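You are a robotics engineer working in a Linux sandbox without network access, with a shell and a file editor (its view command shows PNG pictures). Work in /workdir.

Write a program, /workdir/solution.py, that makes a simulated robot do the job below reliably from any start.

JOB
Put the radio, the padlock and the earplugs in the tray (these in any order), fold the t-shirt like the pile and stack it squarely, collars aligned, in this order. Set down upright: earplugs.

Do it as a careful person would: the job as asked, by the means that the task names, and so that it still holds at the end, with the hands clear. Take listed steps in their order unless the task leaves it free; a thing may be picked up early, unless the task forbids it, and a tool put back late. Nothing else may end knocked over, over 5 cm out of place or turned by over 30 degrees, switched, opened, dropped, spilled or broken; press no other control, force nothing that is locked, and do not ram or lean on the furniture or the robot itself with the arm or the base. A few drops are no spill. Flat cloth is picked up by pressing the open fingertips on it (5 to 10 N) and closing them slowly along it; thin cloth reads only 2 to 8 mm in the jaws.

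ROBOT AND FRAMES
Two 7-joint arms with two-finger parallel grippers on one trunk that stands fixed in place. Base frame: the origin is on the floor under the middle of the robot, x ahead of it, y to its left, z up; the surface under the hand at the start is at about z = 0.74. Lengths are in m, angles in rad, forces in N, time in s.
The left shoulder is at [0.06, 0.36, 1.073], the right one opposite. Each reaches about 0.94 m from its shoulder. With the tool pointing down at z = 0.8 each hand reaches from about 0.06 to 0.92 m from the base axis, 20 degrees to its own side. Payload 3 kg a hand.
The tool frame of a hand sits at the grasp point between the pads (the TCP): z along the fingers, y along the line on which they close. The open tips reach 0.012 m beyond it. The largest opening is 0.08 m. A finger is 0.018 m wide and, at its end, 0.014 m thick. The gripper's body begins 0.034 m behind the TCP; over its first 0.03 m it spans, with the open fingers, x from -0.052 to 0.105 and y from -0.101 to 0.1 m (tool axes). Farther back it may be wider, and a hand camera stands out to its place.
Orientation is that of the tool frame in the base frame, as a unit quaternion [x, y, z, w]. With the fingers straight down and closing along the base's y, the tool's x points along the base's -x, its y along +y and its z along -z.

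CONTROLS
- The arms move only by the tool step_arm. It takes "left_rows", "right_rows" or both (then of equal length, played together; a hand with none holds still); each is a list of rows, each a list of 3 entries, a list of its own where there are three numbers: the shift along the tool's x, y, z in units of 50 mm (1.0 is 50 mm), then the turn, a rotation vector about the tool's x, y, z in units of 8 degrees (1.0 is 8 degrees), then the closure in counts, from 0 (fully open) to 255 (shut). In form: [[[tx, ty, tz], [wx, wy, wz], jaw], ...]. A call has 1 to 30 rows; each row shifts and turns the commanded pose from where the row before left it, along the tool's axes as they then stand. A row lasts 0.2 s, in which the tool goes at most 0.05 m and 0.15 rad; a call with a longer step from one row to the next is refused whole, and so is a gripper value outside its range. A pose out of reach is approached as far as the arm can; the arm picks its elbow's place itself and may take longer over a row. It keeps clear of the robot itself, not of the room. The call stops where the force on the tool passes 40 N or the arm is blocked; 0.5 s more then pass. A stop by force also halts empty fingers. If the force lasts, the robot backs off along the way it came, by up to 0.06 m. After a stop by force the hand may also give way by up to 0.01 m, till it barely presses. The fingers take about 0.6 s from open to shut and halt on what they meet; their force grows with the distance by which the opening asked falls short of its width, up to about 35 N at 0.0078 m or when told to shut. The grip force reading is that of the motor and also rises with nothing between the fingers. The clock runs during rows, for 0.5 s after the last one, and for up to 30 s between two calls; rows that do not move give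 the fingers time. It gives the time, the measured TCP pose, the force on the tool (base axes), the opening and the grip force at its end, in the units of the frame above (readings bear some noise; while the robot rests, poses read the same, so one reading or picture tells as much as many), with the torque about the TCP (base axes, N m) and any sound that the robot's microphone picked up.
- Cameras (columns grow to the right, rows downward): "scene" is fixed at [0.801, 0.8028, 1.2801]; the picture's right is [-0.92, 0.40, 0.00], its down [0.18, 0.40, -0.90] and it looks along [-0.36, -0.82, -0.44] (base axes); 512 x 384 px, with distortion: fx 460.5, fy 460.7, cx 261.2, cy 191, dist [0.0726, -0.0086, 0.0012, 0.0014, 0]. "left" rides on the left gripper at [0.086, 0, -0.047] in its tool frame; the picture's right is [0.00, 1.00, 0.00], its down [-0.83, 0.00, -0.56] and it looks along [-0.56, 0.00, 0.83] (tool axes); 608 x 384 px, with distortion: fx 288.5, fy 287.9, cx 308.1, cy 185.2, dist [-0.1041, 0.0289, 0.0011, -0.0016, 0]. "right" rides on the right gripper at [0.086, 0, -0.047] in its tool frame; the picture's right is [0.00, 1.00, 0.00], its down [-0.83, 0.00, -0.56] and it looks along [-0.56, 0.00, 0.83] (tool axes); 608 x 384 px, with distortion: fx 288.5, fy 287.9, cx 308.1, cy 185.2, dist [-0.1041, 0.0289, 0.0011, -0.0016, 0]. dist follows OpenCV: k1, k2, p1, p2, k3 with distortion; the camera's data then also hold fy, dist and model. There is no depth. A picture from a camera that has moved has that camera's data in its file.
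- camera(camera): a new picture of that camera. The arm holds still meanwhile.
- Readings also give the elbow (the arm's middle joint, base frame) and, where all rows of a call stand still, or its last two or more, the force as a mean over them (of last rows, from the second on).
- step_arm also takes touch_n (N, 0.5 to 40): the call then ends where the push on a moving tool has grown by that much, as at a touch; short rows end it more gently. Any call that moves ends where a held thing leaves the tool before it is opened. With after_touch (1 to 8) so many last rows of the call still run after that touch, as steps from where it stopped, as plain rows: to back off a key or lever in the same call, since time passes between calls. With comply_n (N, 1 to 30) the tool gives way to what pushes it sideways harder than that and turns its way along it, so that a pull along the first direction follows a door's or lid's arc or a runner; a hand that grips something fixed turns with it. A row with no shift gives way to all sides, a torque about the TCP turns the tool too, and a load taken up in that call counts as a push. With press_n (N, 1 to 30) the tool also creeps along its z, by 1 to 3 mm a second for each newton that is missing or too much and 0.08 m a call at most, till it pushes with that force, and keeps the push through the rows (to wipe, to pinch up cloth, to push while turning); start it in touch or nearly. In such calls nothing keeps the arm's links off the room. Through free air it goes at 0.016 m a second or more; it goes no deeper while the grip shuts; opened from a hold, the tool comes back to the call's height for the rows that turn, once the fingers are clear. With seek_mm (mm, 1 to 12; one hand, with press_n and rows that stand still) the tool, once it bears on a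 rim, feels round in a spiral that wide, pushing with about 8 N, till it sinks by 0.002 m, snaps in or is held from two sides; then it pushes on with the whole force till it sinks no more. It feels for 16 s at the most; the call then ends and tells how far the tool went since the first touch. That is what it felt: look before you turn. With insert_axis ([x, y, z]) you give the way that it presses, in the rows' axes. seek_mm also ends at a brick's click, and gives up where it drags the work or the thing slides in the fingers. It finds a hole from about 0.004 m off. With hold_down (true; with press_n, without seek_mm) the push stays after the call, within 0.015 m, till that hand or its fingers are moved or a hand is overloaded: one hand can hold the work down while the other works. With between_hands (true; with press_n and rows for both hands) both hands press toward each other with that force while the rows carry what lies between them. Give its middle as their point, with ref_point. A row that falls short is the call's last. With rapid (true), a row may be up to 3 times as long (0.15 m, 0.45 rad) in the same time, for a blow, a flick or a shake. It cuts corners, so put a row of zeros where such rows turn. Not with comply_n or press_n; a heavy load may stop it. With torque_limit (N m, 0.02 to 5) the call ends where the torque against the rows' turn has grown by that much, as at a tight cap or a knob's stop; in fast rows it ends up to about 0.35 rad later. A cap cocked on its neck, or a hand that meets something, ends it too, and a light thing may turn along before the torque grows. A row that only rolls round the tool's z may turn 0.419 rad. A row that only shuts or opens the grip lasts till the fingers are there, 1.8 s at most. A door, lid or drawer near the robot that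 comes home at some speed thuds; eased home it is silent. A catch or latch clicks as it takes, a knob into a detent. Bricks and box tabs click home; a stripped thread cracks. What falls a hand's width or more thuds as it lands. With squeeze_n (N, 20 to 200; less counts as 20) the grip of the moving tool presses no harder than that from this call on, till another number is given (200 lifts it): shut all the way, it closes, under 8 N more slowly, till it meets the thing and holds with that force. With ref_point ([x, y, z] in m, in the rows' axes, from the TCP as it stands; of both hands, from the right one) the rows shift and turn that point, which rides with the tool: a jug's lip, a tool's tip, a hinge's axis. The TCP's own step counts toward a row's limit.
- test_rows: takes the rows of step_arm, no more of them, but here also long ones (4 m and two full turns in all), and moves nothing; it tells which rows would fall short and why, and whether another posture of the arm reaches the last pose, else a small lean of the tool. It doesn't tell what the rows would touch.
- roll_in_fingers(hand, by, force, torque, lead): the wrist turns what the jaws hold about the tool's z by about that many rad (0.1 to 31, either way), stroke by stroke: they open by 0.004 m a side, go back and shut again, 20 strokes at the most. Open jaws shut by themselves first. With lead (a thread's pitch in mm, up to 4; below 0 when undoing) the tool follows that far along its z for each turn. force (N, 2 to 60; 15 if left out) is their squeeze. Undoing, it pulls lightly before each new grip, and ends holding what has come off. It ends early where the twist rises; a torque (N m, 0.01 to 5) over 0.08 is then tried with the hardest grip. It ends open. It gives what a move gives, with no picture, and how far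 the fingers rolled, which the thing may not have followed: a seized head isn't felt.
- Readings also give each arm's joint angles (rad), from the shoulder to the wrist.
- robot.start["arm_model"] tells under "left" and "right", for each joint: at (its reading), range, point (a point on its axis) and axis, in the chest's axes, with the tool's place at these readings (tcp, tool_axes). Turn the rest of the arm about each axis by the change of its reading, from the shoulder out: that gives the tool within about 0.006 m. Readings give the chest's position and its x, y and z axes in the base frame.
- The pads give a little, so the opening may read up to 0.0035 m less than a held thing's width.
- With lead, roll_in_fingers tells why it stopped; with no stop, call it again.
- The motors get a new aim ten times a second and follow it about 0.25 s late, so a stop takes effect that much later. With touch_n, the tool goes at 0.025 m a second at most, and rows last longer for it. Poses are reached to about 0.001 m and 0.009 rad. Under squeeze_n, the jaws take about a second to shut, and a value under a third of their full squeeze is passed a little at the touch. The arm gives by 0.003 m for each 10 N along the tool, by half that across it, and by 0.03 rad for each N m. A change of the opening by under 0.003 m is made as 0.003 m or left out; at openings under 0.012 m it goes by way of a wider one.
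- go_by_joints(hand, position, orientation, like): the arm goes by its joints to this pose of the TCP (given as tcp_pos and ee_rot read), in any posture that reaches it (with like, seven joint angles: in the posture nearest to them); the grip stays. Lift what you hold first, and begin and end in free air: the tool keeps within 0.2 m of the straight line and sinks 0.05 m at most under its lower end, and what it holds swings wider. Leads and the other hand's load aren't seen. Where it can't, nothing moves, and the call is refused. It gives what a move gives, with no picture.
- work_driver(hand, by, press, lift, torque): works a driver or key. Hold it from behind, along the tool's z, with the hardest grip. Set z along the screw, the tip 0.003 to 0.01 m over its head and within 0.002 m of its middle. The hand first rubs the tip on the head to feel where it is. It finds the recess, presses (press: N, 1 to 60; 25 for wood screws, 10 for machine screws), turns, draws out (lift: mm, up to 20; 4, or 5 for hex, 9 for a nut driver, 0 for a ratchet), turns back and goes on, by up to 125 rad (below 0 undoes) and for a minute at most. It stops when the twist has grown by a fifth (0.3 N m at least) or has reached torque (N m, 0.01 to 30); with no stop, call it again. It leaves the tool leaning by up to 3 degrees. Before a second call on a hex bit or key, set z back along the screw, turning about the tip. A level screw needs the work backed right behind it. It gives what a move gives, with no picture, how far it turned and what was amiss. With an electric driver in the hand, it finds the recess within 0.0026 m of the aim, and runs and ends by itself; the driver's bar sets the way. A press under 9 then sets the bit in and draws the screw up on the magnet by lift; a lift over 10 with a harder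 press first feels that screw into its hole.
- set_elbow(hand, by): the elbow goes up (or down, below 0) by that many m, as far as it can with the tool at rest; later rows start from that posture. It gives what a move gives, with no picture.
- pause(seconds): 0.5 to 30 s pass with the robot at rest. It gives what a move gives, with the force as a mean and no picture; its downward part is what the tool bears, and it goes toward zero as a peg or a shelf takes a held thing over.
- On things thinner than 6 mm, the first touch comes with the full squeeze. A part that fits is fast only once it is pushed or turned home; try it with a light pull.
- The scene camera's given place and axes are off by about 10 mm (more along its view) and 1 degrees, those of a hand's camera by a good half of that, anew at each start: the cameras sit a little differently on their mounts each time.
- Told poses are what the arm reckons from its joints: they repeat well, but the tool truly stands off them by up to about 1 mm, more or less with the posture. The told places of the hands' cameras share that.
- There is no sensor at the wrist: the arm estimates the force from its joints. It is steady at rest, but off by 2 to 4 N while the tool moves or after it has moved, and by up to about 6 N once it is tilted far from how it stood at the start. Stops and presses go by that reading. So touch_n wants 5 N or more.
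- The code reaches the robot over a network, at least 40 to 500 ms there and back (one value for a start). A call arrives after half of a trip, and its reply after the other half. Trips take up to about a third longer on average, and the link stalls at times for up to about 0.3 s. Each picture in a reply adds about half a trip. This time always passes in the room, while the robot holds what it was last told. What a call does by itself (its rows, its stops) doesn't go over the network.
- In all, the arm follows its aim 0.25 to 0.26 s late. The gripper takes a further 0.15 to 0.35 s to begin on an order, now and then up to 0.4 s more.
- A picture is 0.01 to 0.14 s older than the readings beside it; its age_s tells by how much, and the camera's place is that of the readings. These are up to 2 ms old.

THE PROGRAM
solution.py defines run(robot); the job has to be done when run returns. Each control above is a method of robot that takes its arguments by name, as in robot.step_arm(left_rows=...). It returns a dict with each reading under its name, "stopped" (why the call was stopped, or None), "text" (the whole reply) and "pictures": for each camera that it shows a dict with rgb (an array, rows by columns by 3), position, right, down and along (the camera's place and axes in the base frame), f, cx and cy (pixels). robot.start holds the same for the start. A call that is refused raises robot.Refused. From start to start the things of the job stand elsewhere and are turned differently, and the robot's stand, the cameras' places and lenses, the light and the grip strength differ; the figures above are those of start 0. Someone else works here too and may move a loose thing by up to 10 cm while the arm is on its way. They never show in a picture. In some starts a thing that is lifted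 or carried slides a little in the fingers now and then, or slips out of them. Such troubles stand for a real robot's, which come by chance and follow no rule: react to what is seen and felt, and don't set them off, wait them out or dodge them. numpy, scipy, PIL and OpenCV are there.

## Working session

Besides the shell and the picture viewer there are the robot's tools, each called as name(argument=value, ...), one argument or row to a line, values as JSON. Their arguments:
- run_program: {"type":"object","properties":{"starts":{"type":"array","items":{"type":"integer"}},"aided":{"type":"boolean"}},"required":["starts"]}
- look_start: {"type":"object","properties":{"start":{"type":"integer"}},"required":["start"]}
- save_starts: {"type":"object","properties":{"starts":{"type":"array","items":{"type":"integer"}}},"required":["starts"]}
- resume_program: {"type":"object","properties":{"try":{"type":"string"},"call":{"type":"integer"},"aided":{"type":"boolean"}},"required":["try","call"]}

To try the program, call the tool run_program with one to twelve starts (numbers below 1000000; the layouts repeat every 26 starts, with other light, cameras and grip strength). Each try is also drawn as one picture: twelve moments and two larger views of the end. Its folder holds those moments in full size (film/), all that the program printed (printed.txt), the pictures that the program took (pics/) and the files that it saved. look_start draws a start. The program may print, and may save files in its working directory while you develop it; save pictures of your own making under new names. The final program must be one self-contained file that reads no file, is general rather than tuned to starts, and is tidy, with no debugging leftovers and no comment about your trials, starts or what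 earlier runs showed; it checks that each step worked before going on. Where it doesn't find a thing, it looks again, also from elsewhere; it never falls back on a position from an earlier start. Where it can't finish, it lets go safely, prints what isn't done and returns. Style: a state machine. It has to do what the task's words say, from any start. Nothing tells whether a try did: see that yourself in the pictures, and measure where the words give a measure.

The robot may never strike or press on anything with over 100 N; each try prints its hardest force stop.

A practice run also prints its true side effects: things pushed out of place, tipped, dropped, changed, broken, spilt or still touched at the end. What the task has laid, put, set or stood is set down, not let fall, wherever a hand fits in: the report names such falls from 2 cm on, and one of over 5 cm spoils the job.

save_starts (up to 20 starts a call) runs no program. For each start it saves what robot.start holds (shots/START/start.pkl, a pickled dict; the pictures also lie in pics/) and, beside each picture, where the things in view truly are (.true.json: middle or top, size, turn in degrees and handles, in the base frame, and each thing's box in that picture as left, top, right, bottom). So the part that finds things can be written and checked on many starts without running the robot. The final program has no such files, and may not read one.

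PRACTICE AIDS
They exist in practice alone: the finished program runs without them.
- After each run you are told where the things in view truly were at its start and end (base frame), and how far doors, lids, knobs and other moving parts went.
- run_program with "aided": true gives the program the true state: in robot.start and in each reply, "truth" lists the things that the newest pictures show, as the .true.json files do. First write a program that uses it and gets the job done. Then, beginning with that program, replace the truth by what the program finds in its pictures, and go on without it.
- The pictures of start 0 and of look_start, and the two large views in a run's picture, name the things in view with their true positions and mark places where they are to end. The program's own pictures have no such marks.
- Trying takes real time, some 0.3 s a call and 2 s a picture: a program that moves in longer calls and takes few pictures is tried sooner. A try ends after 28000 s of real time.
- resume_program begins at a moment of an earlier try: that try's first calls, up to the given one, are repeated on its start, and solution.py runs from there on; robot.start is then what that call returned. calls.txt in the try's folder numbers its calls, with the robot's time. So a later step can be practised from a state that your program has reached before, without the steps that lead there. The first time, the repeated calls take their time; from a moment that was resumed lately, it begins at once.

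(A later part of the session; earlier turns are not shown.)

```bash
cd /workdir && ls && wc -l src/*.py dev/*.py && cat build.sh && cat src/a_head.py src/b_view.py
```

```text
__pycache__
build.sh
dev
pics
runs
shots
solution.py
src
start0
tmp
  122 src/a_head.py
  235 src/b_view.py
  253 src/c_arm.py
  239 src/d_scene.py
  120 src/e_items.py
  268 src/j_job.py
   80 dev/aid.py
  114 dev/base.py
   36 dev/cam.py
   79 dev/dbg.py
   28 dev/e1.py
   16 dev/e2.py
   77 dev/e3.py
   11 dev/x1.py
  174 dev/x2.py
 1852 total
#!/bin/bash
# build.sh [extra python appended after the dev hooks] ; build.sh final
cd /workdir
if [ "$1" = final ]; then cat src/*.py > solution.py; else cat src/*.py dev/dbg.py > solution.py; for a in "$@"; do if [ -f "$a" ]; then cat "$a"; else echo "$a"; fi >> solution.py; done; fi
python3 -m py_compile solution.py && echo built
"""Put the radio, padlock and earplugs in the tray, then fold the t-shirt and stack it on the pile."""
import itertools
import math
import time

import cv2
import numpy as np
from scipy import ndimage
from scipy.optimize import least_squares, minimize
from scipy.spatial.transform import Rotation

HANDS = ("left", "right")
OTHER = {"left": "right", "right": "left"}
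SIDE = {"left": 1.0, "right": -1.0}
TABLE_Z = 0.74
UP = np.array([0.0, 0.0, 1.0])
FINGERS_DOWN = np.diag([-1.0, 1.0, -1.0])
QUARTER = math.pi / 2


class Trouble(Exception):
    """A step could not be carried out."""


# ---------------------------------------------------------------- geometry

def turn(vector):
    """Rotation matrix of a rotation vector."""
    x, y, z = vector
    angle = math.sqrt(x * x + y * y + z * z)
    if angle < 1e-15:
        return np.eye(3)
    k = np.array([[0.0, -z, y], [z, 0.0, -x], [-y, x, 0.0]]) / angle
    return np.eye(3) + math.sin(angle) * k + (1 - math.cos(angle)) * (k @ k)


def turn_vector(matrix):
    return Rotation.from_matrix(matrix).as_rotvec()


def wrap(angle, period=2 * math.pi):
    return (angle + period / 2) % period - period / 2


def heading(angle):
    return np.array([math.cos(angle), math.sin(angle)])


def angle_of(v):
    return math.atan2(v[1], v[0])


def unit(v):
    return np.asarray(v, float) / max(np.linalg.norm(v), 1e-9)


def left_of(v):
    return np.array([-v[1], v[0]])


def at(xy, height):
    """The point over xy at a height above the table."""
    return np.array([xy[0], xy[1], TABLE_Z + height])


def pose(xy, height, yaw=0.0, pitch=0.0, roll=0.0):
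    """Fingers down, the camera looking along yaw; pitch swings the fingers the way it looks, roll to its left."""
    return np.array([xy[0], xy[1], TABLE_Z + height, yaw, pitch, roll])


def raised(p, height):
    """The same pose at another height above the table."""
    return np.r_[p[:2], TABLE_Z + height, p[3:]]


def tool_axes(p):
    return turn((0, 0, p[3])) @ turn((p[5], -p[4], 0)) @ FINGERS_DOWN


def rectangle(centre, angle, half):
    along = heading(angle)
    return np.array([centre + i * half[0] * along + j * half[1] * left_of(along)
                     for i, j in ((1, 1), (-1, 1), (-1, -1), (1, -1))])


def disk(radius):
    r = max(1, int(round(radius)))
    return cv2.getStructuringElement(cv2.MORPH_ELLIPSE, (2 * r + 1, 2 * r + 1))


def opened(mask, radius):
    return cv2.morphologyEx(mask.astype(np.uint8), cv2.MORPH_OPEN, disk(radius)) > 0


def closed(mask, radius):
    return cv2.morphologyEx(mask.astype(np.uint8), cv2.MORPH_CLOSE, disk(radius)) > 0


def grown(mask, radius):
    return cv2.distanceTransform((~mask).astype(np.uint8), cv2.DIST_L2, 5) <= radius + 0.01


def shrunk(mask, radius):
    return ~grown(~mask, radius)


def filled(mask):
    outlines, _ = cv2.findContours(mask.astype(np.uint8), cv2.RETR_EXTERNAL, cv2.CHAIN_APPROX_SIMPLE)
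    return cv2.drawContours(np.zeros(mask.shape, np.uint8), outlines, -1, 1, cv2.FILLED) > 0


def hull(mask):
    outline = cv2.convexHull(cv2.findNonZero(mask.astype(np.uint8)))
    return cv2.fillConvexPoly(np.zeros(mask.shape, np.uint8), outline, 1) > 0


def blobs(mask, least=1):
    """The connected parts of a mask with at least so many pixels, largest first."""
    count, labels, stats, _ = cv2.connectedComponentsWithStats(mask.astype(np.uint8))
    order = sorted(range(1, count), key=lambda i: -stats[i, cv2.CC_STAT_AREA])
    return [labels == i for i in order if stats[i, cv2.CC_STAT_AREA] >= least]


# ---------------------------------------------------------------- pictures

class Grid:
    """A top view of a patch of table: rows run along x, columns along y."""

    def __init__(self, low, high, step):
        self.low, self.step = np.array(low, float), step
        xs, ys = (np.arange(low[i], high[i], step) for i in (0, 1))
        self.xy = np.stack(np.meshgrid(xs, ys, indexing="ij"), -1)
        self.shape = self.xy.shape[:2]

    @classmethod
    def around(cls, centre, half, step):
        return cls(np.asarray(centre) - half, np.asarray(centre) + half, step)

    def cell(self, xy):
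        return (np.asarray(xy) - self.low) / self.step

    def read(self, field, xy, outside=0.0):
        cells = np.moveaxis(self.cell(xy).reshape(-1, 2), -1, 0)
        values = ndimage.map_coordinates(field.astype(np.float32, copy=False), cells, order=1, cval=outside)
        return values.reshape(np.shape(xy)[:-1])

    def area(self, mask):
        return float(mask.sum()) * self.step ** 2

    def fill(self, polygon):
        mask = np.zeros(self.shape, np.uint8)
        cv2.fillPoly(mask, [np.round(self.cell(polygon)[:, ::-1] * 16).astype(np.int32)], 1, shift=4)
        return mask > 0

    def outline(self, mask):
        """The outer contour of a blob, anticlockwise, as table coordinates."""
        found, _ = cv2.findContours(mask.astype(np.uint8), cv2.RETR_EXTERNAL, cv2.CHAIN_APPROX_NONE)
        points = self.low + max(found, key=len)[:, 0, ::-1] * self.step
        return points if cv2.contourArea(points.astype(np.float32), True) > 0 else points[::-1]

    def depth(self, mask):
        """Signed distance to the mask's border, positive inside."""
        inside = cv2.distanceTransform(mask.astype(np.uint8), cv2.DIST_L2, 5)
        outside = cv2.distanceTransform((~mask).astype(np.uint8), cv2.DIST_L2, 5)
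        return np.clip(np.where(mask, inside - 0.5, 0.5 - outside) * self.step, -2, 2).astype(np.float32)


class View:
    """A hand camera's picture with its lens model and its colours relative to the table's green."""

    def __init__(self, picture, hand, gap=0.08, green=None):
        self.hand = hand
        self.rgb = np.ascontiguousarray(picture["rgb"])
        u, _, vt = np.linalg.svd(np.array([picture[k] for k in ("right", "down", "along")], float).T)
        self.told = np.array(picture["position"], float), u @ vt
        self.mount(np.zeros(6))
        self.lens = np.array([[picture["f"], 0, picture["cx"]],
                              [0, picture.get("fy", picture["f"]), picture["cy"]], [0, 0, 1.0]])
        self.dist = np.array(picture.get("dist", np.zeros(5)), float)
        self.clear = ~self.fingers(gap)
        self.colour = self.log_colour(self.rgb)
        self.green = self.table_colour(green)

    def mount(self, error):
        """Apply the shift and turn by which the camera sits off its told place."""
        self.position = self.told[0] + self.told[1] @ error[:3]
        self.axes = self.told[1] @ turn(error[3:])

    def fingers(self, gap):
        mask = np.zeros(self.rgb.shape[:2], np.uint8)
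        mount = np.array([[0, -0.827, -0.562], [1, 0, 0], [0, -0.562, 0.827]])
        for side in (-1, 1):
            corners = [(x, side * (gap / 2 + y), z) for x in (-0.017, 0.017)
                       for y, z in ((-0.007, 0.018), (0.022, 0.018), (-0.007, -0.015), (0.02, -0.04), (0.047, -0.04))]
            rays = (np.array(corners) - (0.086, 0, -0.047)) @ mount
            cv2.fillConvexPoly(mask, cv2.convexHull(self.pixels(rays).astype(np.int32)), 1)
        return mask > 0

    @staticmethod
    def log_colour(rgb):
        """Red over green, blue over green and brightness, all as logarithms."""
        log = np.log(cv2.GaussianBlur(rgb.astype(np.float32), (0, 0), 0.8) + 4)
        return np.stack([log[..., 0] - log[..., 1], log[..., 2] - log[..., 1], log.mean(-1)], -1)

    def hide(self, points):
        """Mark what lies behind the body that these points span as not seen."""
        pixels = self.project(points)
        pixels = pixels[pixels[:, 0] != -1000].astype(np.int32)
        if len(pixels) > 2:
            self.clear &= cv2.fillConvexPoly(np.zeros(self.clear.shape, np.uint8), cv2.convexHull(pixels), 1) == 0

    def hide_ball(self, centre, radius):
        sight = unit(centre - self.position)
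        side = unit(np.cross(sight, self.axes[:, 1]))
        self.hide([centre + radius * turn(a * sight) @ side for a in np.arange(12) * math.pi / 6])

    def table_colour(self, fallback):
        red, blue = self.colour[..., 0], self.colour[..., 1]
        guess = self.clear & (red < -0.06) & (red > -0.4) & (blue < -0.06) & (blue > -0.45)
        if guess.sum() < 4000:
            return np.array([-0.16, -0.18, 4.5]) if fallback is None else fallback
        return np.median(self.colour[guess], 0)

    def pixels(self, rays):
        depth = np.maximum(rays[..., 2], 1e-3)
        x, y = rays[..., 0] / depth, rays[..., 1] / depth
        r2 = np.minimum(x * x + y * y, 3.0)
        k1, k2, p1, p2, k3 = self.dist
        gain = 1 + r2 * (k1 + r2 * (k2 + r2 * k3))
        u = x * gain + 2 * p1 * x * y + p2 * (r2 + 2 * x * x)
        v = y * gain + p1 * (r2 + 2 * y * y) + 2 * p2 * x * y
        return np.stack([u * self.lens[0, 0] + self.lens[0, 2], v * self.lens[1, 1] + self.lens[1, 2]], -1)

    def project(self, points):
        rays = (np.asarray(points, float) - self.position) @ self.axes
        pixels = self.pixels(rays)
        pixels[rays[..., 2] < 0.4 * np.linalg.norm(rays, axis=-1)] = -1000
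        return pixels

    def top(self, grid, height=0.0, within=True):
        """The picture as seen from above, as if everything lay at one height."""
        return Top(self, grid, height, within)


class Top:
    """A view laid onto a grid, with masks of the colours that matter."""

    def __init__(self, view, grid, height, within):
        self.view, self.grid, self.height = view, grid, height
        points = np.dstack([grid.xy, np.full(grid.shape, TABLE_Z + height)])
        pixels = view.project(points).astype(np.float32)
        self.seen = (cv2.remap(view.clear.astype(np.float32), pixels, None, cv2.INTER_LINEAR) > 0.99) & within
        colour = cv2.remap(view.colour, pixels, None, cv2.INTER_LINEAR) - view.green.astype(np.float32)
        self.redness, self.blueness, self.light = np.moveaxis(colour, -1, 0)

    @property
    def table(self):
        return self.seen & (np.abs(self.redness) < 0.085) & (np.abs(self.blueness) < 0.11)

    @property
    def blue(self):
        return self.seen & (self.blueness - self.redness > 0.27) & (self.blueness > 0.25)

    @property
    def orange(self):
        return self.seen & (self.redness > 0.55) & (self.blueness < -0.2)

    @property
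    def red(self):
        return self.seen & (self.redness > 0.48) & (self.blueness > -0.05)

    @property
    def yellow(self):
        return self.seen & (self.redness > 0.17) & (self.redness < 0.55) & (self.blueness < -0.3)

    @property
    def grey(self):
        return (self.seen & (self.blueness > 0.1) & (self.redness > 0.04) & (self.redness < 0.4)
                & (self.blueness - self.redness < 0.22))


def radio_mask(top):
    """Dull grey blobs, made whole across the display, which is as green as the table."""
    step = top.grid.step
    plain = top.seen & ~top.table & ~grown(top.blue | top.yellow | top.seen & (top.redness > 0.45), 2)
    mask = np.zeros_like(plain)
    for part in blobs(closed(opened(closed(plain, 0.002 / step), 0.006 / step), 0.019 / step), 0.001 / step ** 2):
        if np.median(top.light[part]) < 0.15 and top.grey[part].mean() > 0.4:
            mask |= hull(part) if top.grid.area(part) < 0.009 else part
    return mask


def padlock_mask(top):
    """Red with what it encloses; in the tray, whose glow reddens other things, only strong red counts."""
    red = top.red & ((top.redness > 0.75) | ~grown(opened(top.orange, 2), 0.02 / top.grid.step))
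    return filled(closed(red, 0.013 / top.grid.step))


def earplugs_mask(top):
    return filled(closed(top.yellow, 0.004 / top.grid.step))


def tray_mask(top):
    return filled(closed(top.orange, 0.004 / top.grid.step))


def table_pattern(top):
    """The faint mottling of the bare table, and where it can be seen."""
    bare = shrunk(closed(top.table, 1), 5)
    weight = bare.astype(np.float32)

    def mean(sigma):
        return cv2.GaussianBlur(top.light * weight, (0, 0), sigma) / (cv2.GaussianBlur(weight, (0, 0), sigma) + 1e-4)

    fine = mean(1.0) - 2 * mean(5.0) + mean(7.0)
    return np.clip(fine, -0.015, 0.015) * weight, bare


def calibrate(views, grid):
    """Find how each hand's camera sits off its told place, by matching the table's mottling between views."""
    patterns = [table_pattern(v.top(grid)) for v in views]
    size, slack, matches = 32, 9, []
    for (i, (first, first_ok)), (j, (second, second_ok)) in itertools.combinations(enumerate(patterns), 2):
        both = first_ok & second_ok
        for r in range(slack, grid.shape[0] - size - slack, size // 2):
            for c in range(slack, grid.shape[1] - size - slack, size // 2):
                if both[r:r + size, c:c + size].mean() < 0.7:
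                    continue
                score = cv2.matchTemplate(second[r - slack:r + size + slack, c - slack:c + size + slack],
                                          first[r:r + size, c:c + size], cv2.TM_CCOEFF_NORMED)
                a, b = np.unravel_index(score.argmax(), score.shape)
                if score[a, b] < 0.4 or not (0 < a < 2 * slack and 0 < b < 2 * slack):
                    continue
                peak = [(lo - hi) / (2 * (lo + hi - 2 * score[a, b]) - 1e-9)
                        for lo, hi in ((score[a - 1, b], score[a + 1, b]), (score[a, b - 1], score[a, b + 1]))]
                here = grid.xy[r, c] + (size - 1) / 2 * grid.step
                matches.append((i, j, *here, *(here + (np.array([a, b]) - slack + peak) * grid.step), score[a, b]))
    if len(matches) < 12:
        return {h: np.zeros(6) for h in HANDS}
    matches = np.array(matches)
    pairs = matches[:, :2].astype(int)
    spots = np.dstack([matches[:, 2:6].reshape(-1, 2, 2), np.full(pairs.shape, TABLE_Z)])
    origins, frames = np.array([v.position for v in views]), np.array([v.axes for v in views])
    rays = np.einsum("nka,nkab->nkb", spots - origins[pairs], frames[pairs])
    spread = np.tile([0.004] * 3 + [0.008] * 3, 2)

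    def misfit(x):
        error = dict(zip(HANDS, (x * spread).reshape(2, 6)))
        origin = np.array([v.told[0] + v.told[1] @ error[v.hand][:3] for v in views])[pairs]
        way = np.einsum("nkab,nkb->nka", np.array([v.told[1] @ turn(error[v.hand][3:]) for v in views])[pairs], rays)
        hits = origin[..., :2] + way[..., :2] * ((TABLE_Z - origin[..., 2]) / way[..., 2])[..., None]
        gap = (hits[:, 0] - hits[:, 1]) / 0.0015
        return np.r_[(gap * matches[:, 6:] / (1 + (gap ** 2).sum(1, keepdims=True)) ** 0.3).ravel(), 0.7 * x]

    x = least_squares(misfit, np.zeros(12), loss="soft_l1").x
    return dict(zip(HANDS, (x * spread).reshape(2, 6)))
```

```bash
cd /workdir && cat src/c_arm.py
```

```text
# ---------------------------------------------------------------- arms

class Arm:
    """One arm's kinematics, to foresee whether it reaches a pose and where its links will pass."""

    SPAN = 0.68
    HAND_BALLS = np.array([(x, y, -0.05, 0.017) for x in (-0.017, 0.017) for y in (-0.086, 0.086)]
                          + [(0, y, -0.08, 0.032) for y in (-0.07, 0.07)]
                          + [(0.088, 0, -0.055, 0.022), (-0.032, 0, -0.058, 0.024), (0.05, 0, -0.125, 0.04),
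                             (0, 0, -0.14, 0.055), (0, 0, -0.207, 0.062), (0, 0, -0.255, 0.05)])

    def __init__(self, model, chest, chest_axes):
        chest, chest_axes = np.array(chest), np.array(chest_axes)
        self.zero, self.limits = np.array(model["at"]), np.array(model["range"])
        self.points = chest + np.array(model["point"]) @ chest_axes
        self.axes = np.array([unit(a) for a in np.array(model["axis"]) @ chest_axes])
        self.tcp = chest + np.array(model["tcp"]) @ chest_axes
        self.tool = (np.array(model["tool_axes"]) @ chest_axes).T
        self.shoulder = self.points[1]
        self.cross = np.array([np.cross(np.eye(3), a) for a in self.axes])

    def forward(self, joints):
        """The TCP, the tool's axes, and a point on and the direction of each joint's axis."""
        angles = (joints - self.zero)[:, None, None]
        turns = np.eye(3) + np.sin(angles) * self.cross + (1 - np.cos(angles)) * (self.cross @ self.cross)
        rotation, shift = np.eye(3), np.zeros(3)
        points, axes = np.empty((7, 3)), np.empty((7, 3))
        for i in range(7):
            points[i], axes[i] = rotation @ self.points[i] + shift, rotation @ self.axes[i]
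            rotation = rotation @ turns[i]
            shift = points[i] - rotation @ self.points[i]
        return rotation @ self.tcp + shift, rotation @ self.tool, points, axes

    def advance(self, joints, goal, free=np.ones(7), rounds=5):
        """The joints after the least motion of the free ones to a pose, and the arm's balls there; or None."""
        axes_wanted = tool_axes(goal)
        for _ in range(rounds):
            tcp, tool, points, axes = self.forward(joints)
            spin = axes_wanted @ tool.T
            error = np.r_[goal[:3] - tcp, 0.5 * (spin - spin.T)[[2, 0, 1], [1, 2, 0]]]
            if np.abs(error).max() < 0.002:
                inside = (joints > self.limits[:, 0] - 0.005) & (joints < self.limits[:, 1] + 0.005)
                return (joints, self.balls(tcp, tool, points, axes)) if inside.all() else None
            jacobian = np.r_[np.cross(axes, tcp - points).T, axes.T] * free
            step = jacobian.T @ np.linalg.solve(jacobian @ jacobian.T + 1e-4 * np.eye(6), error)
            joints = joints + step * min(1.0, 0.5 / np.abs(step).max())
        return None

    def posture(self, goal, twist=0.0):
        """Joints for a pose with the elbow up, twisted to the left by so much; or None."""
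        bearing = angle_of(goal[:2] - self.shoulder[:2])
        seed = np.array([bearing + twist, 0.3, -twist, 1.9, 0.0, 0.9, goal[3] - bearing])
        seed[[0, 2, 6]] *= np.sign(self.axes[[0, 2, 6], 2])
        reached = self.advance(seed, goal, np.array([1, 1, 0, 1, 1, 1, 1]), 20)
        return reached and reached[0]

    def balls(self, tcp, tool, points, axes):
        """Balls (x, y, z, radius) that wrap the hand, the forearm and the elbow."""
        elbow, wrist = points[3], points[5]
        links = [(*elbow - 0.04 * axes[3], 0.07), (*elbow + 0.04 * axes[3], 0.07), (*(2 * elbow + wrist) / 3, 0.075),
                 (*wrist, 0.065), (*wrist - 0.075 * axes[5], 0.056), (*(elbow + 2 * wrist) / 3 - 0.07 * axes[5], 0.05)]
        return np.r_[np.c_[tcp + self.HAND_BALLS[:, :3] @ tool.T, self.HAND_BALLS[:, 3]], links]

    def wrist(self, places, p):
        """Where the wrist's centre and its bulge would be with the TCP at these places, turned like pose p."""
        along = tool_axes(p)[:, 2]
        flange = places - 0.207 * along
        back = self.shoulder - flange
        back -= (back @ along)[..., None] * along
        back /= np.linalg.norm(back, axis=-1, keepdims=True)
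        return flange + 0.088 * back, flange + 0.088 * back + 0.075 * back @ np.cross(np.eye(3), along)

    def span(self, p):
        """How far the wrist's centre is from the shoulder in a pose."""
        return np.linalg.norm(self.wrist(p[:3], p)[0] - self.shoulder)

    def fits(self, places, p, walls):
        """A quick guess at whether the arm has reach and room with its TCP at these places."""
        centre, bulge = self.wrist(places, p)
        roomy = [bulge[..., :2] @ normal - offset > 0.065 for normal, offset in walls]
        return np.all(roomy + [np.linalg.norm(centre - self.shoulder, axis=-1) < self.SPAN + 0.012], 0)

    def leaned(self, p):
        """The pose with the fingers swung outward by as little as brings it within reach."""
        if self.span(p) <= self.SPAN:
            return p
        outward = np.r_[0, 0, 0, 0, heading(angle_of(p[:2] - self.shoulder[:2]) - p[3])]
        low, high = 0.0, 1.25
        for _ in range(9):
            middle = (low + high) / 2
            low, high = (low, middle) if self.span(p + middle * outward) <= self.SPAN else (middle, high)
        return p + high * outward

    def yaws(self, xy, yaw, period=2 * math.pi):
        """All yaws equal to this one up to the period that the last joint can take over xy."""
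        bearing = angle_of(np.asarray(xy) - self.shoulder[:2])
        low, high = np.sort(self.limits[6] * self.axes[6, 2] / abs(self.axes[6, 2])) + bearing
        first = low + 0.1 + (yaw - low - 0.1) % period
        return list(np.arange(first, high - 0.1, period))


class Body:
    """Both arms: their readings, their moves and their cameras."""

    def __init__(self, robot):
        self.robot, self.reply = robot, robot.start
        start = robot.start
        self.arms = {h: Arm(start["arm_model"][h], start["chest position"], start["chest axes"]) for h in HANDS}
        self.jaws = {h: self.counts(self.gap(h)) for h in HANDS}
        self.mounts = {h: np.zeros(6) for h in HANDS}
        self.greens = dict.fromkeys(HANDS)
        self.walls = []

    @staticmethod
    def counts(opening):
        return int(np.clip(round(255 * (1 - opening / 0.08)), 0, 255))

    def gap(self, hand):
        return self.reply[hand + "_finger_gap"]

    def joints(self, hand):
        return np.array(self.reply[hand + "_joint angles"], float)

    def axes(self, hand):
        return Rotation.from_quat(self.reply[hand + "_ee_rot"]).as_matrix()

    def pose(self, hand):
        axes = self.axes(hand)
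        lean = unit(axes[:2, 2]) * math.acos(np.clip(-axes[2, 2], -1, 1))
        yaw = angle_of((turn((lean[1], -lean[0], 0)).T @ axes @ FINGERS_DOWN)[:, 0])
        arm = self.arms[hand]
        rough = (angle_of(self.reply[hand + "_tcp_pos"][:2] - arm.shoulder[:2])
                 + self.joints(hand)[6] * np.sign(arm.axes[6, 2]))
        yaw = rough + wrap(yaw - rough)
        return np.r_[self.reply[hand + "_tcp_pos"], yaw, lean @ heading(yaw), lean @ left_of(heading(yaw))]

    def balls(self, hand):
        """Balls round the arm as it stands, with one for the fingers."""
        arm = self.arms[hand]
        return np.r_[arm.balls(*arm.forward(self.joints(hand))), [(*self.pose(hand)[:3], 0.02 + self.gap(hand) / 2)]]

    def view(self, picture, hand):
        view = View(picture, hand, self.gap(hand), self.greens[hand])
        view.mount(self.mounts[hand])
        for ball in self.balls(OTHER[hand]):
            view.hide_ball(ball[:3], ball[3] + 0.015)
        self.greens[hand] = view.green
        return view

    def look(self, hand):
        return self.view(self.robot.camera(camera=hand)["pictures"][hand], hand)

    def sample(self, paths, shift, spin, lean=True, starts=None):
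        """Cut the hands' paths, which have equally many waypoints, into common steps no longer than given."""
        hands = list(paths)
        corners = np.array([[(starts or {}).get(h, self.pose(h)), *paths[h]] for h in hands]).swapaxes(0, 1)

        def cost(a, b):
            gap = b - a
            return max(np.linalg.norm(gap[:, :3], axis=1).max() / shift, np.linalg.norm(gap[:, 3:], axis=1).max() / spin)

        def fitted(poses):
            return np.array([self.arms[h].leaned(p) for h, p in zip(hands, poses)]) if lean else poses

        steps, last = [], corners[0]
        for goal in corners[1:]:
            first, goal = last, fitted(goal)
            count = max(1, math.ceil(cost(first, goal) - 1e-6))
            for share in np.arange(1, count + 1) / count:
                here = fitted(first + (goal - first) * share)
                parts = max(1, math.ceil(cost(last, here) - 1e-6))
                steps += [last + (here - last) * i / parts for i in range(1, parts + 1)]
                last = here
        return {h: [s[i] for s in steps] for i, h in enumerate(hands)}

    def foresee(self, hand, path, start=None, lean=True, solids=()):
        """The least room left to walls and solids along a path, and the pose and joints at its end."""
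        first, joints = start or (self.pose(hand), self.joints(hand))
        steps = self.sample({hand: path}, 0.05, 0.25, lean, {hand: first})[hand]
        rooms = []
        for step in [first] + steps:
            reached = self.arms[hand].advance(joints, step)
            if reached is None:
                return -1.0, None
            joints, balls = reached
            rooms.append(self.room(balls, solids))
        return self.least(rooms), (steps[-1], joints)

    @staticmethod
    def least(rooms):
        """The least of these rooms, but for a first stretch on which the arm only gets out of a tight place."""
        first = next((i for i in range(1, len(rooms)) if rooms[i] < rooms[i - 1] - 0.001), len(rooms) - 1)
        return min(rooms[first:])

    def room(self, balls, solids):
        """The least room between balls and the table, the walls with what may hang on them, and solids."""
        bottoms = balls[:, 2] - balls[:, 3] - TABLE_Z
        trim = np.where(balls[:, 2] + balls[:, 3] > TABLE_Z + 0.11, 0.018, -0.008)
        return min([bottoms.min() + 0.003]
                   + [(balls[:, :2] @ normal - offset - balls[:, 3] - trim).min() for normal, offset in self.walls]
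                   + [np.maximum(s.distance(balls[:, :2]) - balls[:, 3], bottoms - s.height + 0.007).min() for s in solids])

    def play(self, steps, jaws, **options):
        """Send the steps as rows; tell whether the hands got to the last one."""
        count = len(next(iter(steps.values())))
        for first in range(0, count, 30):
            rows = {}
            for hand, poses in steps.items():
                place, axes = self.pose(hand)[:3], self.axes(hand)
                rows[hand + "_rows"] = []
                for p, jaw in zip(poses[first:first + 30], jaws[hand][first:]):
                    shift, spin = axes.T @ (p[:3] - place), turn_vector(axes.T @ tool_axes(p))
                    rows[hand + "_rows"].append([(shift / 0.05).tolist(), (spin / math.radians(8)).tolist(), int(jaw)])
                    place, axes, self.jaws[hand] = p[:3], tool_axes(p), int(jaw)
            self.reply = self.robot.step_arm(**rows, **options)
            ends = {h: poses[:first + 30][-1] for h, poses in steps.items()}
            if self.reply["stopped"] or any(np.linalg.norm(self.pose(h)[:3] - p[:3]) > 0.007
                                            or abs(self.pose(h)[3] - p[3]) > 0.06 for h, p in ends.items()):
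                return False
        return True

    def move(self, paths, speed=0.22, spin=0.68, opening=None, lean=True, **options):
        """Move the hands along their waypoints together; tell whether they arrived."""
        steps = self.sample(paths, 0.2 * speed, 0.2 * spin, lean)
        if speed > 0.22 or spin > 0.68:
            options["rapid"] = True
        jaws = {h: [self.jaws[h] if opening is None else self.counts(opening)] * len(steps[h]) for h in steps}
        return self.play(steps, jaws, **options)

    def travel(self, paths, **options):
        """A move through free air, which has to arrive."""
        if not self.move(paths, **options):
            raise Trouble(f"the arm did not get there ({self.reply['stopped'] or 'out of reach'})")

    def swing_room(self, hand, joints, solids=()):
        """The least room on the way to these joints when all of them turn evenly."""
        arm, first = self.arms[hand], self.joints(hand)
        way = np.linspace(first, joints, 3 + int(np.abs(joints - first).max() / 0.25))
        return self.least([self.room(arm.balls(*arm.forward(q)), solids) for q in way])

    def swing(self, hand, goal, joints):
        """Go to a pose by the joints, in the posture given."""
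        self.reply = self.robot.go_by_joints(hand=hand, position=goal[:3].tolist(), like=joints.tolist(),
                                             orientation=Rotation.from_matrix(tool_axes(goal)).as_quat().tolist())
        if self.reply["stopped"] or np.linalg.norm(self.pose(hand)[:3] - goal[:3]) > 0.01:
            raise Trouble(f"the arm did not get there ({self.reply['stopped']})")

    def grip(self, openings, rows=1, **options):
        self.jaws.update({h: self.counts(width) for h, width in openings.items()})
        still = {h + "_rows": [[[0, 0, 0], [0, 0, 0], self.jaws[h]]] * rows for h in openings}
        self.reply = self.robot.step_arm(**still, **options)
```

```bash
cd /workdir && cat src/d_scene.py
```

```text
# ---------------------------------------------------------------- the table and the solid things on it

class Table:
    """The table's near edge, its bare top and the walls that bound it."""

    def __init__(self, views, shoulders):
        self.grid = grid = Grid((-0.1, -1.1), (1.5, 1.3), 0.005)
        green, seen = np.zeros((2,) + grid.shape, bool)
        for view in views:
            top = view.top(grid)
            steep = np.linalg.norm(grid.xy - view.position[:2], axis=-1) < 2.6 * (view.position[2] - TABLE_Z)
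            green |= opened(top.table, 2) & steep
            seen |= top.seen & steep
        parts = blobs(closed(green, 3), 4000)
        if not parts:
            raise Trouble("no table in view")
        outline = grid.outline(parts[0])
        border = outline[grid.read(shrunk(seen, 4), outline) > 0.5]
        angle = max(np.radians(np.arange(0, 90, 0.25)),
                    key=lambda a: sum(self.side(outline, border, a + k * QUARTER)[2] for k in range(4)))
        sides = [self.side(outline, border, angle + k * QUARTER) for k in range(4)]
        self.inward, self.edge, _ = max(sides, key=lambda s: s[1])
        self.left = left_of(self.inward)
        self.walls = [(normal, offset) for normal, offset, length in sides
                      if length * grid.step > 0.1 and min(s[:2] @ normal for s in shoulders) > offset + 0.1]
        self.top = grid.fill(cv2.convexHull(outline.astype(np.float32))[:, 0])

    @staticmethod
    def side(outline, border, angle):
        """The inward normal of the table's side at an angle, its offset, and on how many points it rests."""
        normal = heading(angle)
        depths = border @ normal
        depths = depths[depths < (outline @ normal).min() + 0.03]
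        if len(depths) == 0:
            return normal, (outline @ normal).min(), 0
        middle = np.median(depths)
        return normal, middle - 0.002, np.exp(-0.5 * ((depths - middle) / 0.004) ** 2).sum()

    @property
    def yaw(self):
        return angle_of(self.inward)

    def place(self, deep, across):
        """The point so deep in from the near edge and so far to the left."""
        return (self.edge + deep) * self.inward + across * self.left

    def deep(self, xy):
        return np.asarray(xy)[..., :2] @ self.inward - self.edge

    def across(self, xy):
        return np.asarray(xy)[..., :2] @ self.left

    def covers(self, grid):
        return self.grid.read(shrunk(self.top, 1), grid.xy) > 0.5


class Solid:
    """A box on the table: its middle, the angle of its long axis, its half sizes and its height."""

    def __init__(self, centre, angle, half, height):
        self.centre, self.angle, self.half, self.height = np.array(centre, float), angle, np.array(half), height

    @property
    def along(self):
        return heading(self.angle)

    @property
    def corners(self):
        return rectangle(self.centre, self.angle, self.half)

    def local(self, xy):
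        return (np.asarray(xy) - self.centre) @ np.array([self.along, left_of(self.along)]).T

    def point(self, ahead, left):
        return self.centre + ahead * self.along + left * left_of(self.along)

    def distance(self, xy):
        """Signed distance from the outline, positive outside."""
        beyond = np.abs(self.local(xy)) - self.half
        return np.linalg.norm(np.maximum(beyond, 0), axis=-1) + np.minimum(beyond.max(-1), 0)

    def fitted(self, grid, evidence, free=False):
        """This box shifted and turned, and resized if free, to cover the most positive evidence."""
        near = (np.abs(self.distance(grid.xy)) < 0.025) & (evidence != 0)
        points, weights = grid.xy[near], evidence[near]

        def box(x):
            grow = 0.01 * x[3:] if free else 0
            return Solid(self.centre + 0.01 * x[:2], self.angle + 0.01 * x[2] / self.half.max(),
                         self.half + grow, self.height)

        def loss(x):
            trial = box(x)
            return -weights @ np.prod(1 + np.tanh((trial.half - np.abs(trial.local(points))) / 0.003), -1)

        size = 5 if free else 3
        simplex = np.r_[np.zeros((1, size)), 0.4 * np.eye(size)]
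        return box(minimize(loss, simplex[0], method="Nelder-Mead",
                            options={"initial_simplex": simplex, "xatol": 0.02, "fatol": 1e9}).x)


def footprint(views, grid, heights, colour, background=None, within=True):
    """Evidence for where a thing of one colour stands: 1 inside, -1 outside, 0 where nothing shows."""
    inside, outside = np.zeros((2,) + grid.shape)
    for view in views:
        tops = [view.top(grid, h, within) for h in heights]
        masks = [colour(t) for t in tops]
        inside += np.all(masks, 0)
        outside += np.any([(t.seen if background is None else background(t)) & ~m for t, m in zip(tops, masks)], 0)
    return np.sign(inside - 1.5 * outside)


def box_around(grid, mask, height):
    centre, sides, degrees = cv2.minAreaRect(grid.xy[mask].astype(np.float32))
    angle = math.radians(degrees) + (QUARTER if sides[1] > sides[0] else 0)
    return Solid(centre, angle, np.sort(sides)[::-1] / 2, height)


class Kind:
    """What is known of a thing beforehand: its body's half sizes, its height, its colour and what juts from it."""

    def __init__(self, name, half, height, colour, tail=0.0, grasp=0.016):
        self.name, self.half, self.height, self.colour = name, np.array(half), height, colour
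        self.tail, self.grasp = tail, grasp

    def find(self, views, table, near=None, radius=0.16, floor=0.0):
        """The thing's body as a box that points toward its tail, or None."""
        grid = (Grid((0.1, -1.0), (1.25, 1.1), 0.003) if near is None else Grid.around(near, radius, 0.0015))
        heights = (floor + 0.2 * self.height, floor + 0.85 * self.height)
        evidence = footprint(views, grid, heights, self.colour, within=table.covers(grid))
        area = 4 * self.half.prod()
        boxes = []
        for part in blobs(opened(evidence > 0, 0.008 / grid.step), 0.4 * area / grid.step ** 2):
            box = box_around(grid, part, self.height)
            boxes.append((np.abs(np.log(box.half / self.half)).sum() + 1 - grid.area(part) / (4 * box.half.prod()), box))
        if not boxes or min(b[0] for b in boxes) > 0.8:
            return None
        box = min(boxes, key=lambda b: b[0])[1]
        if not self.tail:
            return Solid(box.centre, 0.0, self.half, self.height)
        tops = [v.top(grid, floor + 0.5 * self.height, table.covers(grid)) for v in views]
        metal = sum(t.grey & ~grown(self.colour(t), 0.004 / grid.step) for t in tops)
        options = []
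        for quarter in range(0, 4, 1 if self.half[0] < 1.5 * self.half[1] else 2):
            body = Solid(box.centre, box.angle + quarter * QUARTER, self.half, self.height)
            zone = Solid(body.point(self.half[0] + 0.021, 0), body.angle, (0.013, self.half[1]), 0)
            options.append((metal[grid.fill(zone.corners)].sum(), body))
        return max(options, key=lambda o: o[0])[1].fitted(grid, evidence)

    def whole(self, body):
        """The box round the body and its tail."""
        return Solid(body.point(self.tail / 2, 0), body.angle, self.half + (self.tail / 2, 0), self.height)


ITEMS = (Kind("radio", (0.049, 0.025), 0.03, radio_mask, tail=0.04),
         Kind("padlock", (0.024, 0.019), 0.02, padlock_mask, tail=0.033),
         Kind("earplugs", (0.022, 0.022), 0.045, earplugs_mask, grasp=0.028))
TRAY_HEIGHT, TRAY_FLOOR, TRAY_WALL = 0.04, 0.004, 0.004


def tray_footprint(views, grid):
    return footprint(views, grid, (0.01, TRAY_HEIGHT - 0.002), tray_mask,
                     lambda t: opened(closed(t.table, 1), 0.02 / grid.step))


def tray_stands(view, tray):
    """Whether a picture agrees with where the tray is thought to be."""
    grid = Grid.around(tray.centre, 0.26, 0.002)
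    evidence, distance = tray_footprint([view], grid), tray.distance(grid.xy)
    return grid.area(opened((evidence * np.sign(distance) > 0) & (np.abs(distance) > 0.008), 1)) < 2e-4


def find_tray(views, known=None):
    """The tray's outer box; where it is known already, its size is kept."""
    grid = Grid((0.1, -1.0), (1.25, 1.1), 0.003) if known is None else Grid.around(known.centre, 0.26, 0.002)
    evidence = tray_footprint(views, grid)
    parts = blobs(opened(evidence > 0, 0.004 / grid.step), 0.008 / grid.step ** 2)
    if not parts:
        return None
    box = box_around(grid, parts[0], TRAY_HEIGHT)
    if known is None:
        return box.fitted(grid, evidence, free=True)
    turned = known.angle + wrap(box.angle - known.angle, QUARTER)
    trials = [guess.fitted(grid, evidence) for guess in (known, Solid(box.centre, turned, known.half, TRAY_HEIGHT))]
    return max(trials, key=lambda t: evidence[t.distance(grid.xy) < 0].sum())


def box_gap(first, second):
    """How far apart two boxes are; below zero where they overlap."""
    return min(a.distance(np.linspace(b.corners, np.roll(b.corners, 1, 0), 9)).min()
               for a, b in ((first, second), (second, first)))


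def lettering(top, cloth):
    """The middles of the yellow emblem and of the white words on a piece of cloth, each None where absent."""
    inner = shrunk(cloth, 0.005 / top.grid.step)
    if not (inner & top.blue).any():
        return None, None
    emblem = inner & top.seen & (top.blueness < -0.1) & (top.redness > 0.2)
    words = inner & top.seen & (top.light > np.median(top.light[inner & top.blue]) + 0.45) & (top.blueness > 0.12)
    words &= ~grown(emblem, 0.006 / top.grid.step)
    return tuple(top.grid.xy[m].mean(0) if top.grid.area(m) > 1.5e-4 else None for m in (emblem, words))


def cloth_mask(top):
    return filled(closed(top.blue, 0.003 / top.grid.step))


PILE_HEIGHT = 0.042


def find_pile(views, known=None):
    """The pile of folded shirts as a box that points toward their collars."""
    grid = Grid((0.1, -1.0), (1.25, 1.1), 0.003) if known is None else Grid.around(known.centre, 0.28, 0.002)
    evidence = footprint(views, grid, (0.7 * PILE_HEIGHT, PILE_HEIGHT), cloth_mask, lambda t: t.table)
    parts = blobs(opened(evidence > 0, 0.03 / grid.step), 0.03 / grid.step ** 2)
    boxes = [box_around(grid, part, PILE_HEIGHT) for part in parts]
    squareness = [grid.area(part) / (4 * box.half.prod()) for part, box in zip(parts, boxes)]
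    if not parts or max(squareness) < 0.88:
        return None
    box = boxes[int(np.argmax(squareness))].fitted(grid, evidence, free=True)
    close = Grid.around(box.centre, 0.2, 0.002)
    face = close.fill(box.corners)
    marks = [lettering(top, face) for top in (v.top(close, PILE_HEIGHT) for v in views) if top.seen[face].mean() > 0.8]
    ways = [emblem - words for emblem, words in marks if emblem is not None and words is not None]
    if not ways:
        return None
    quarters = round(wrap(angle_of(np.mean(ways, 0)) - box.angle) / QUARTER)
    return Solid(box.centre, wrap(box.angle + quarters * QUARTER), np.roll(box.half, quarters), PILE_HEIGHT)


def find_heap(views, table, pile):
    """A box round the crumpled shirt."""
    grid = Grid((0.1, -1.0), (1.25, 1.1), 0.004)
    evidence = footprint(views, grid, (0.015,), cloth_mask, lambda t: t.table, table.covers(grid))
    parts = blobs(opened((evidence > 0) & (pile.distance(grid.xy) > 0.02), 2), 0.012 / grid.step ** 2)
    return box_around(grid, parts[0], 0.09) if parts else None
```

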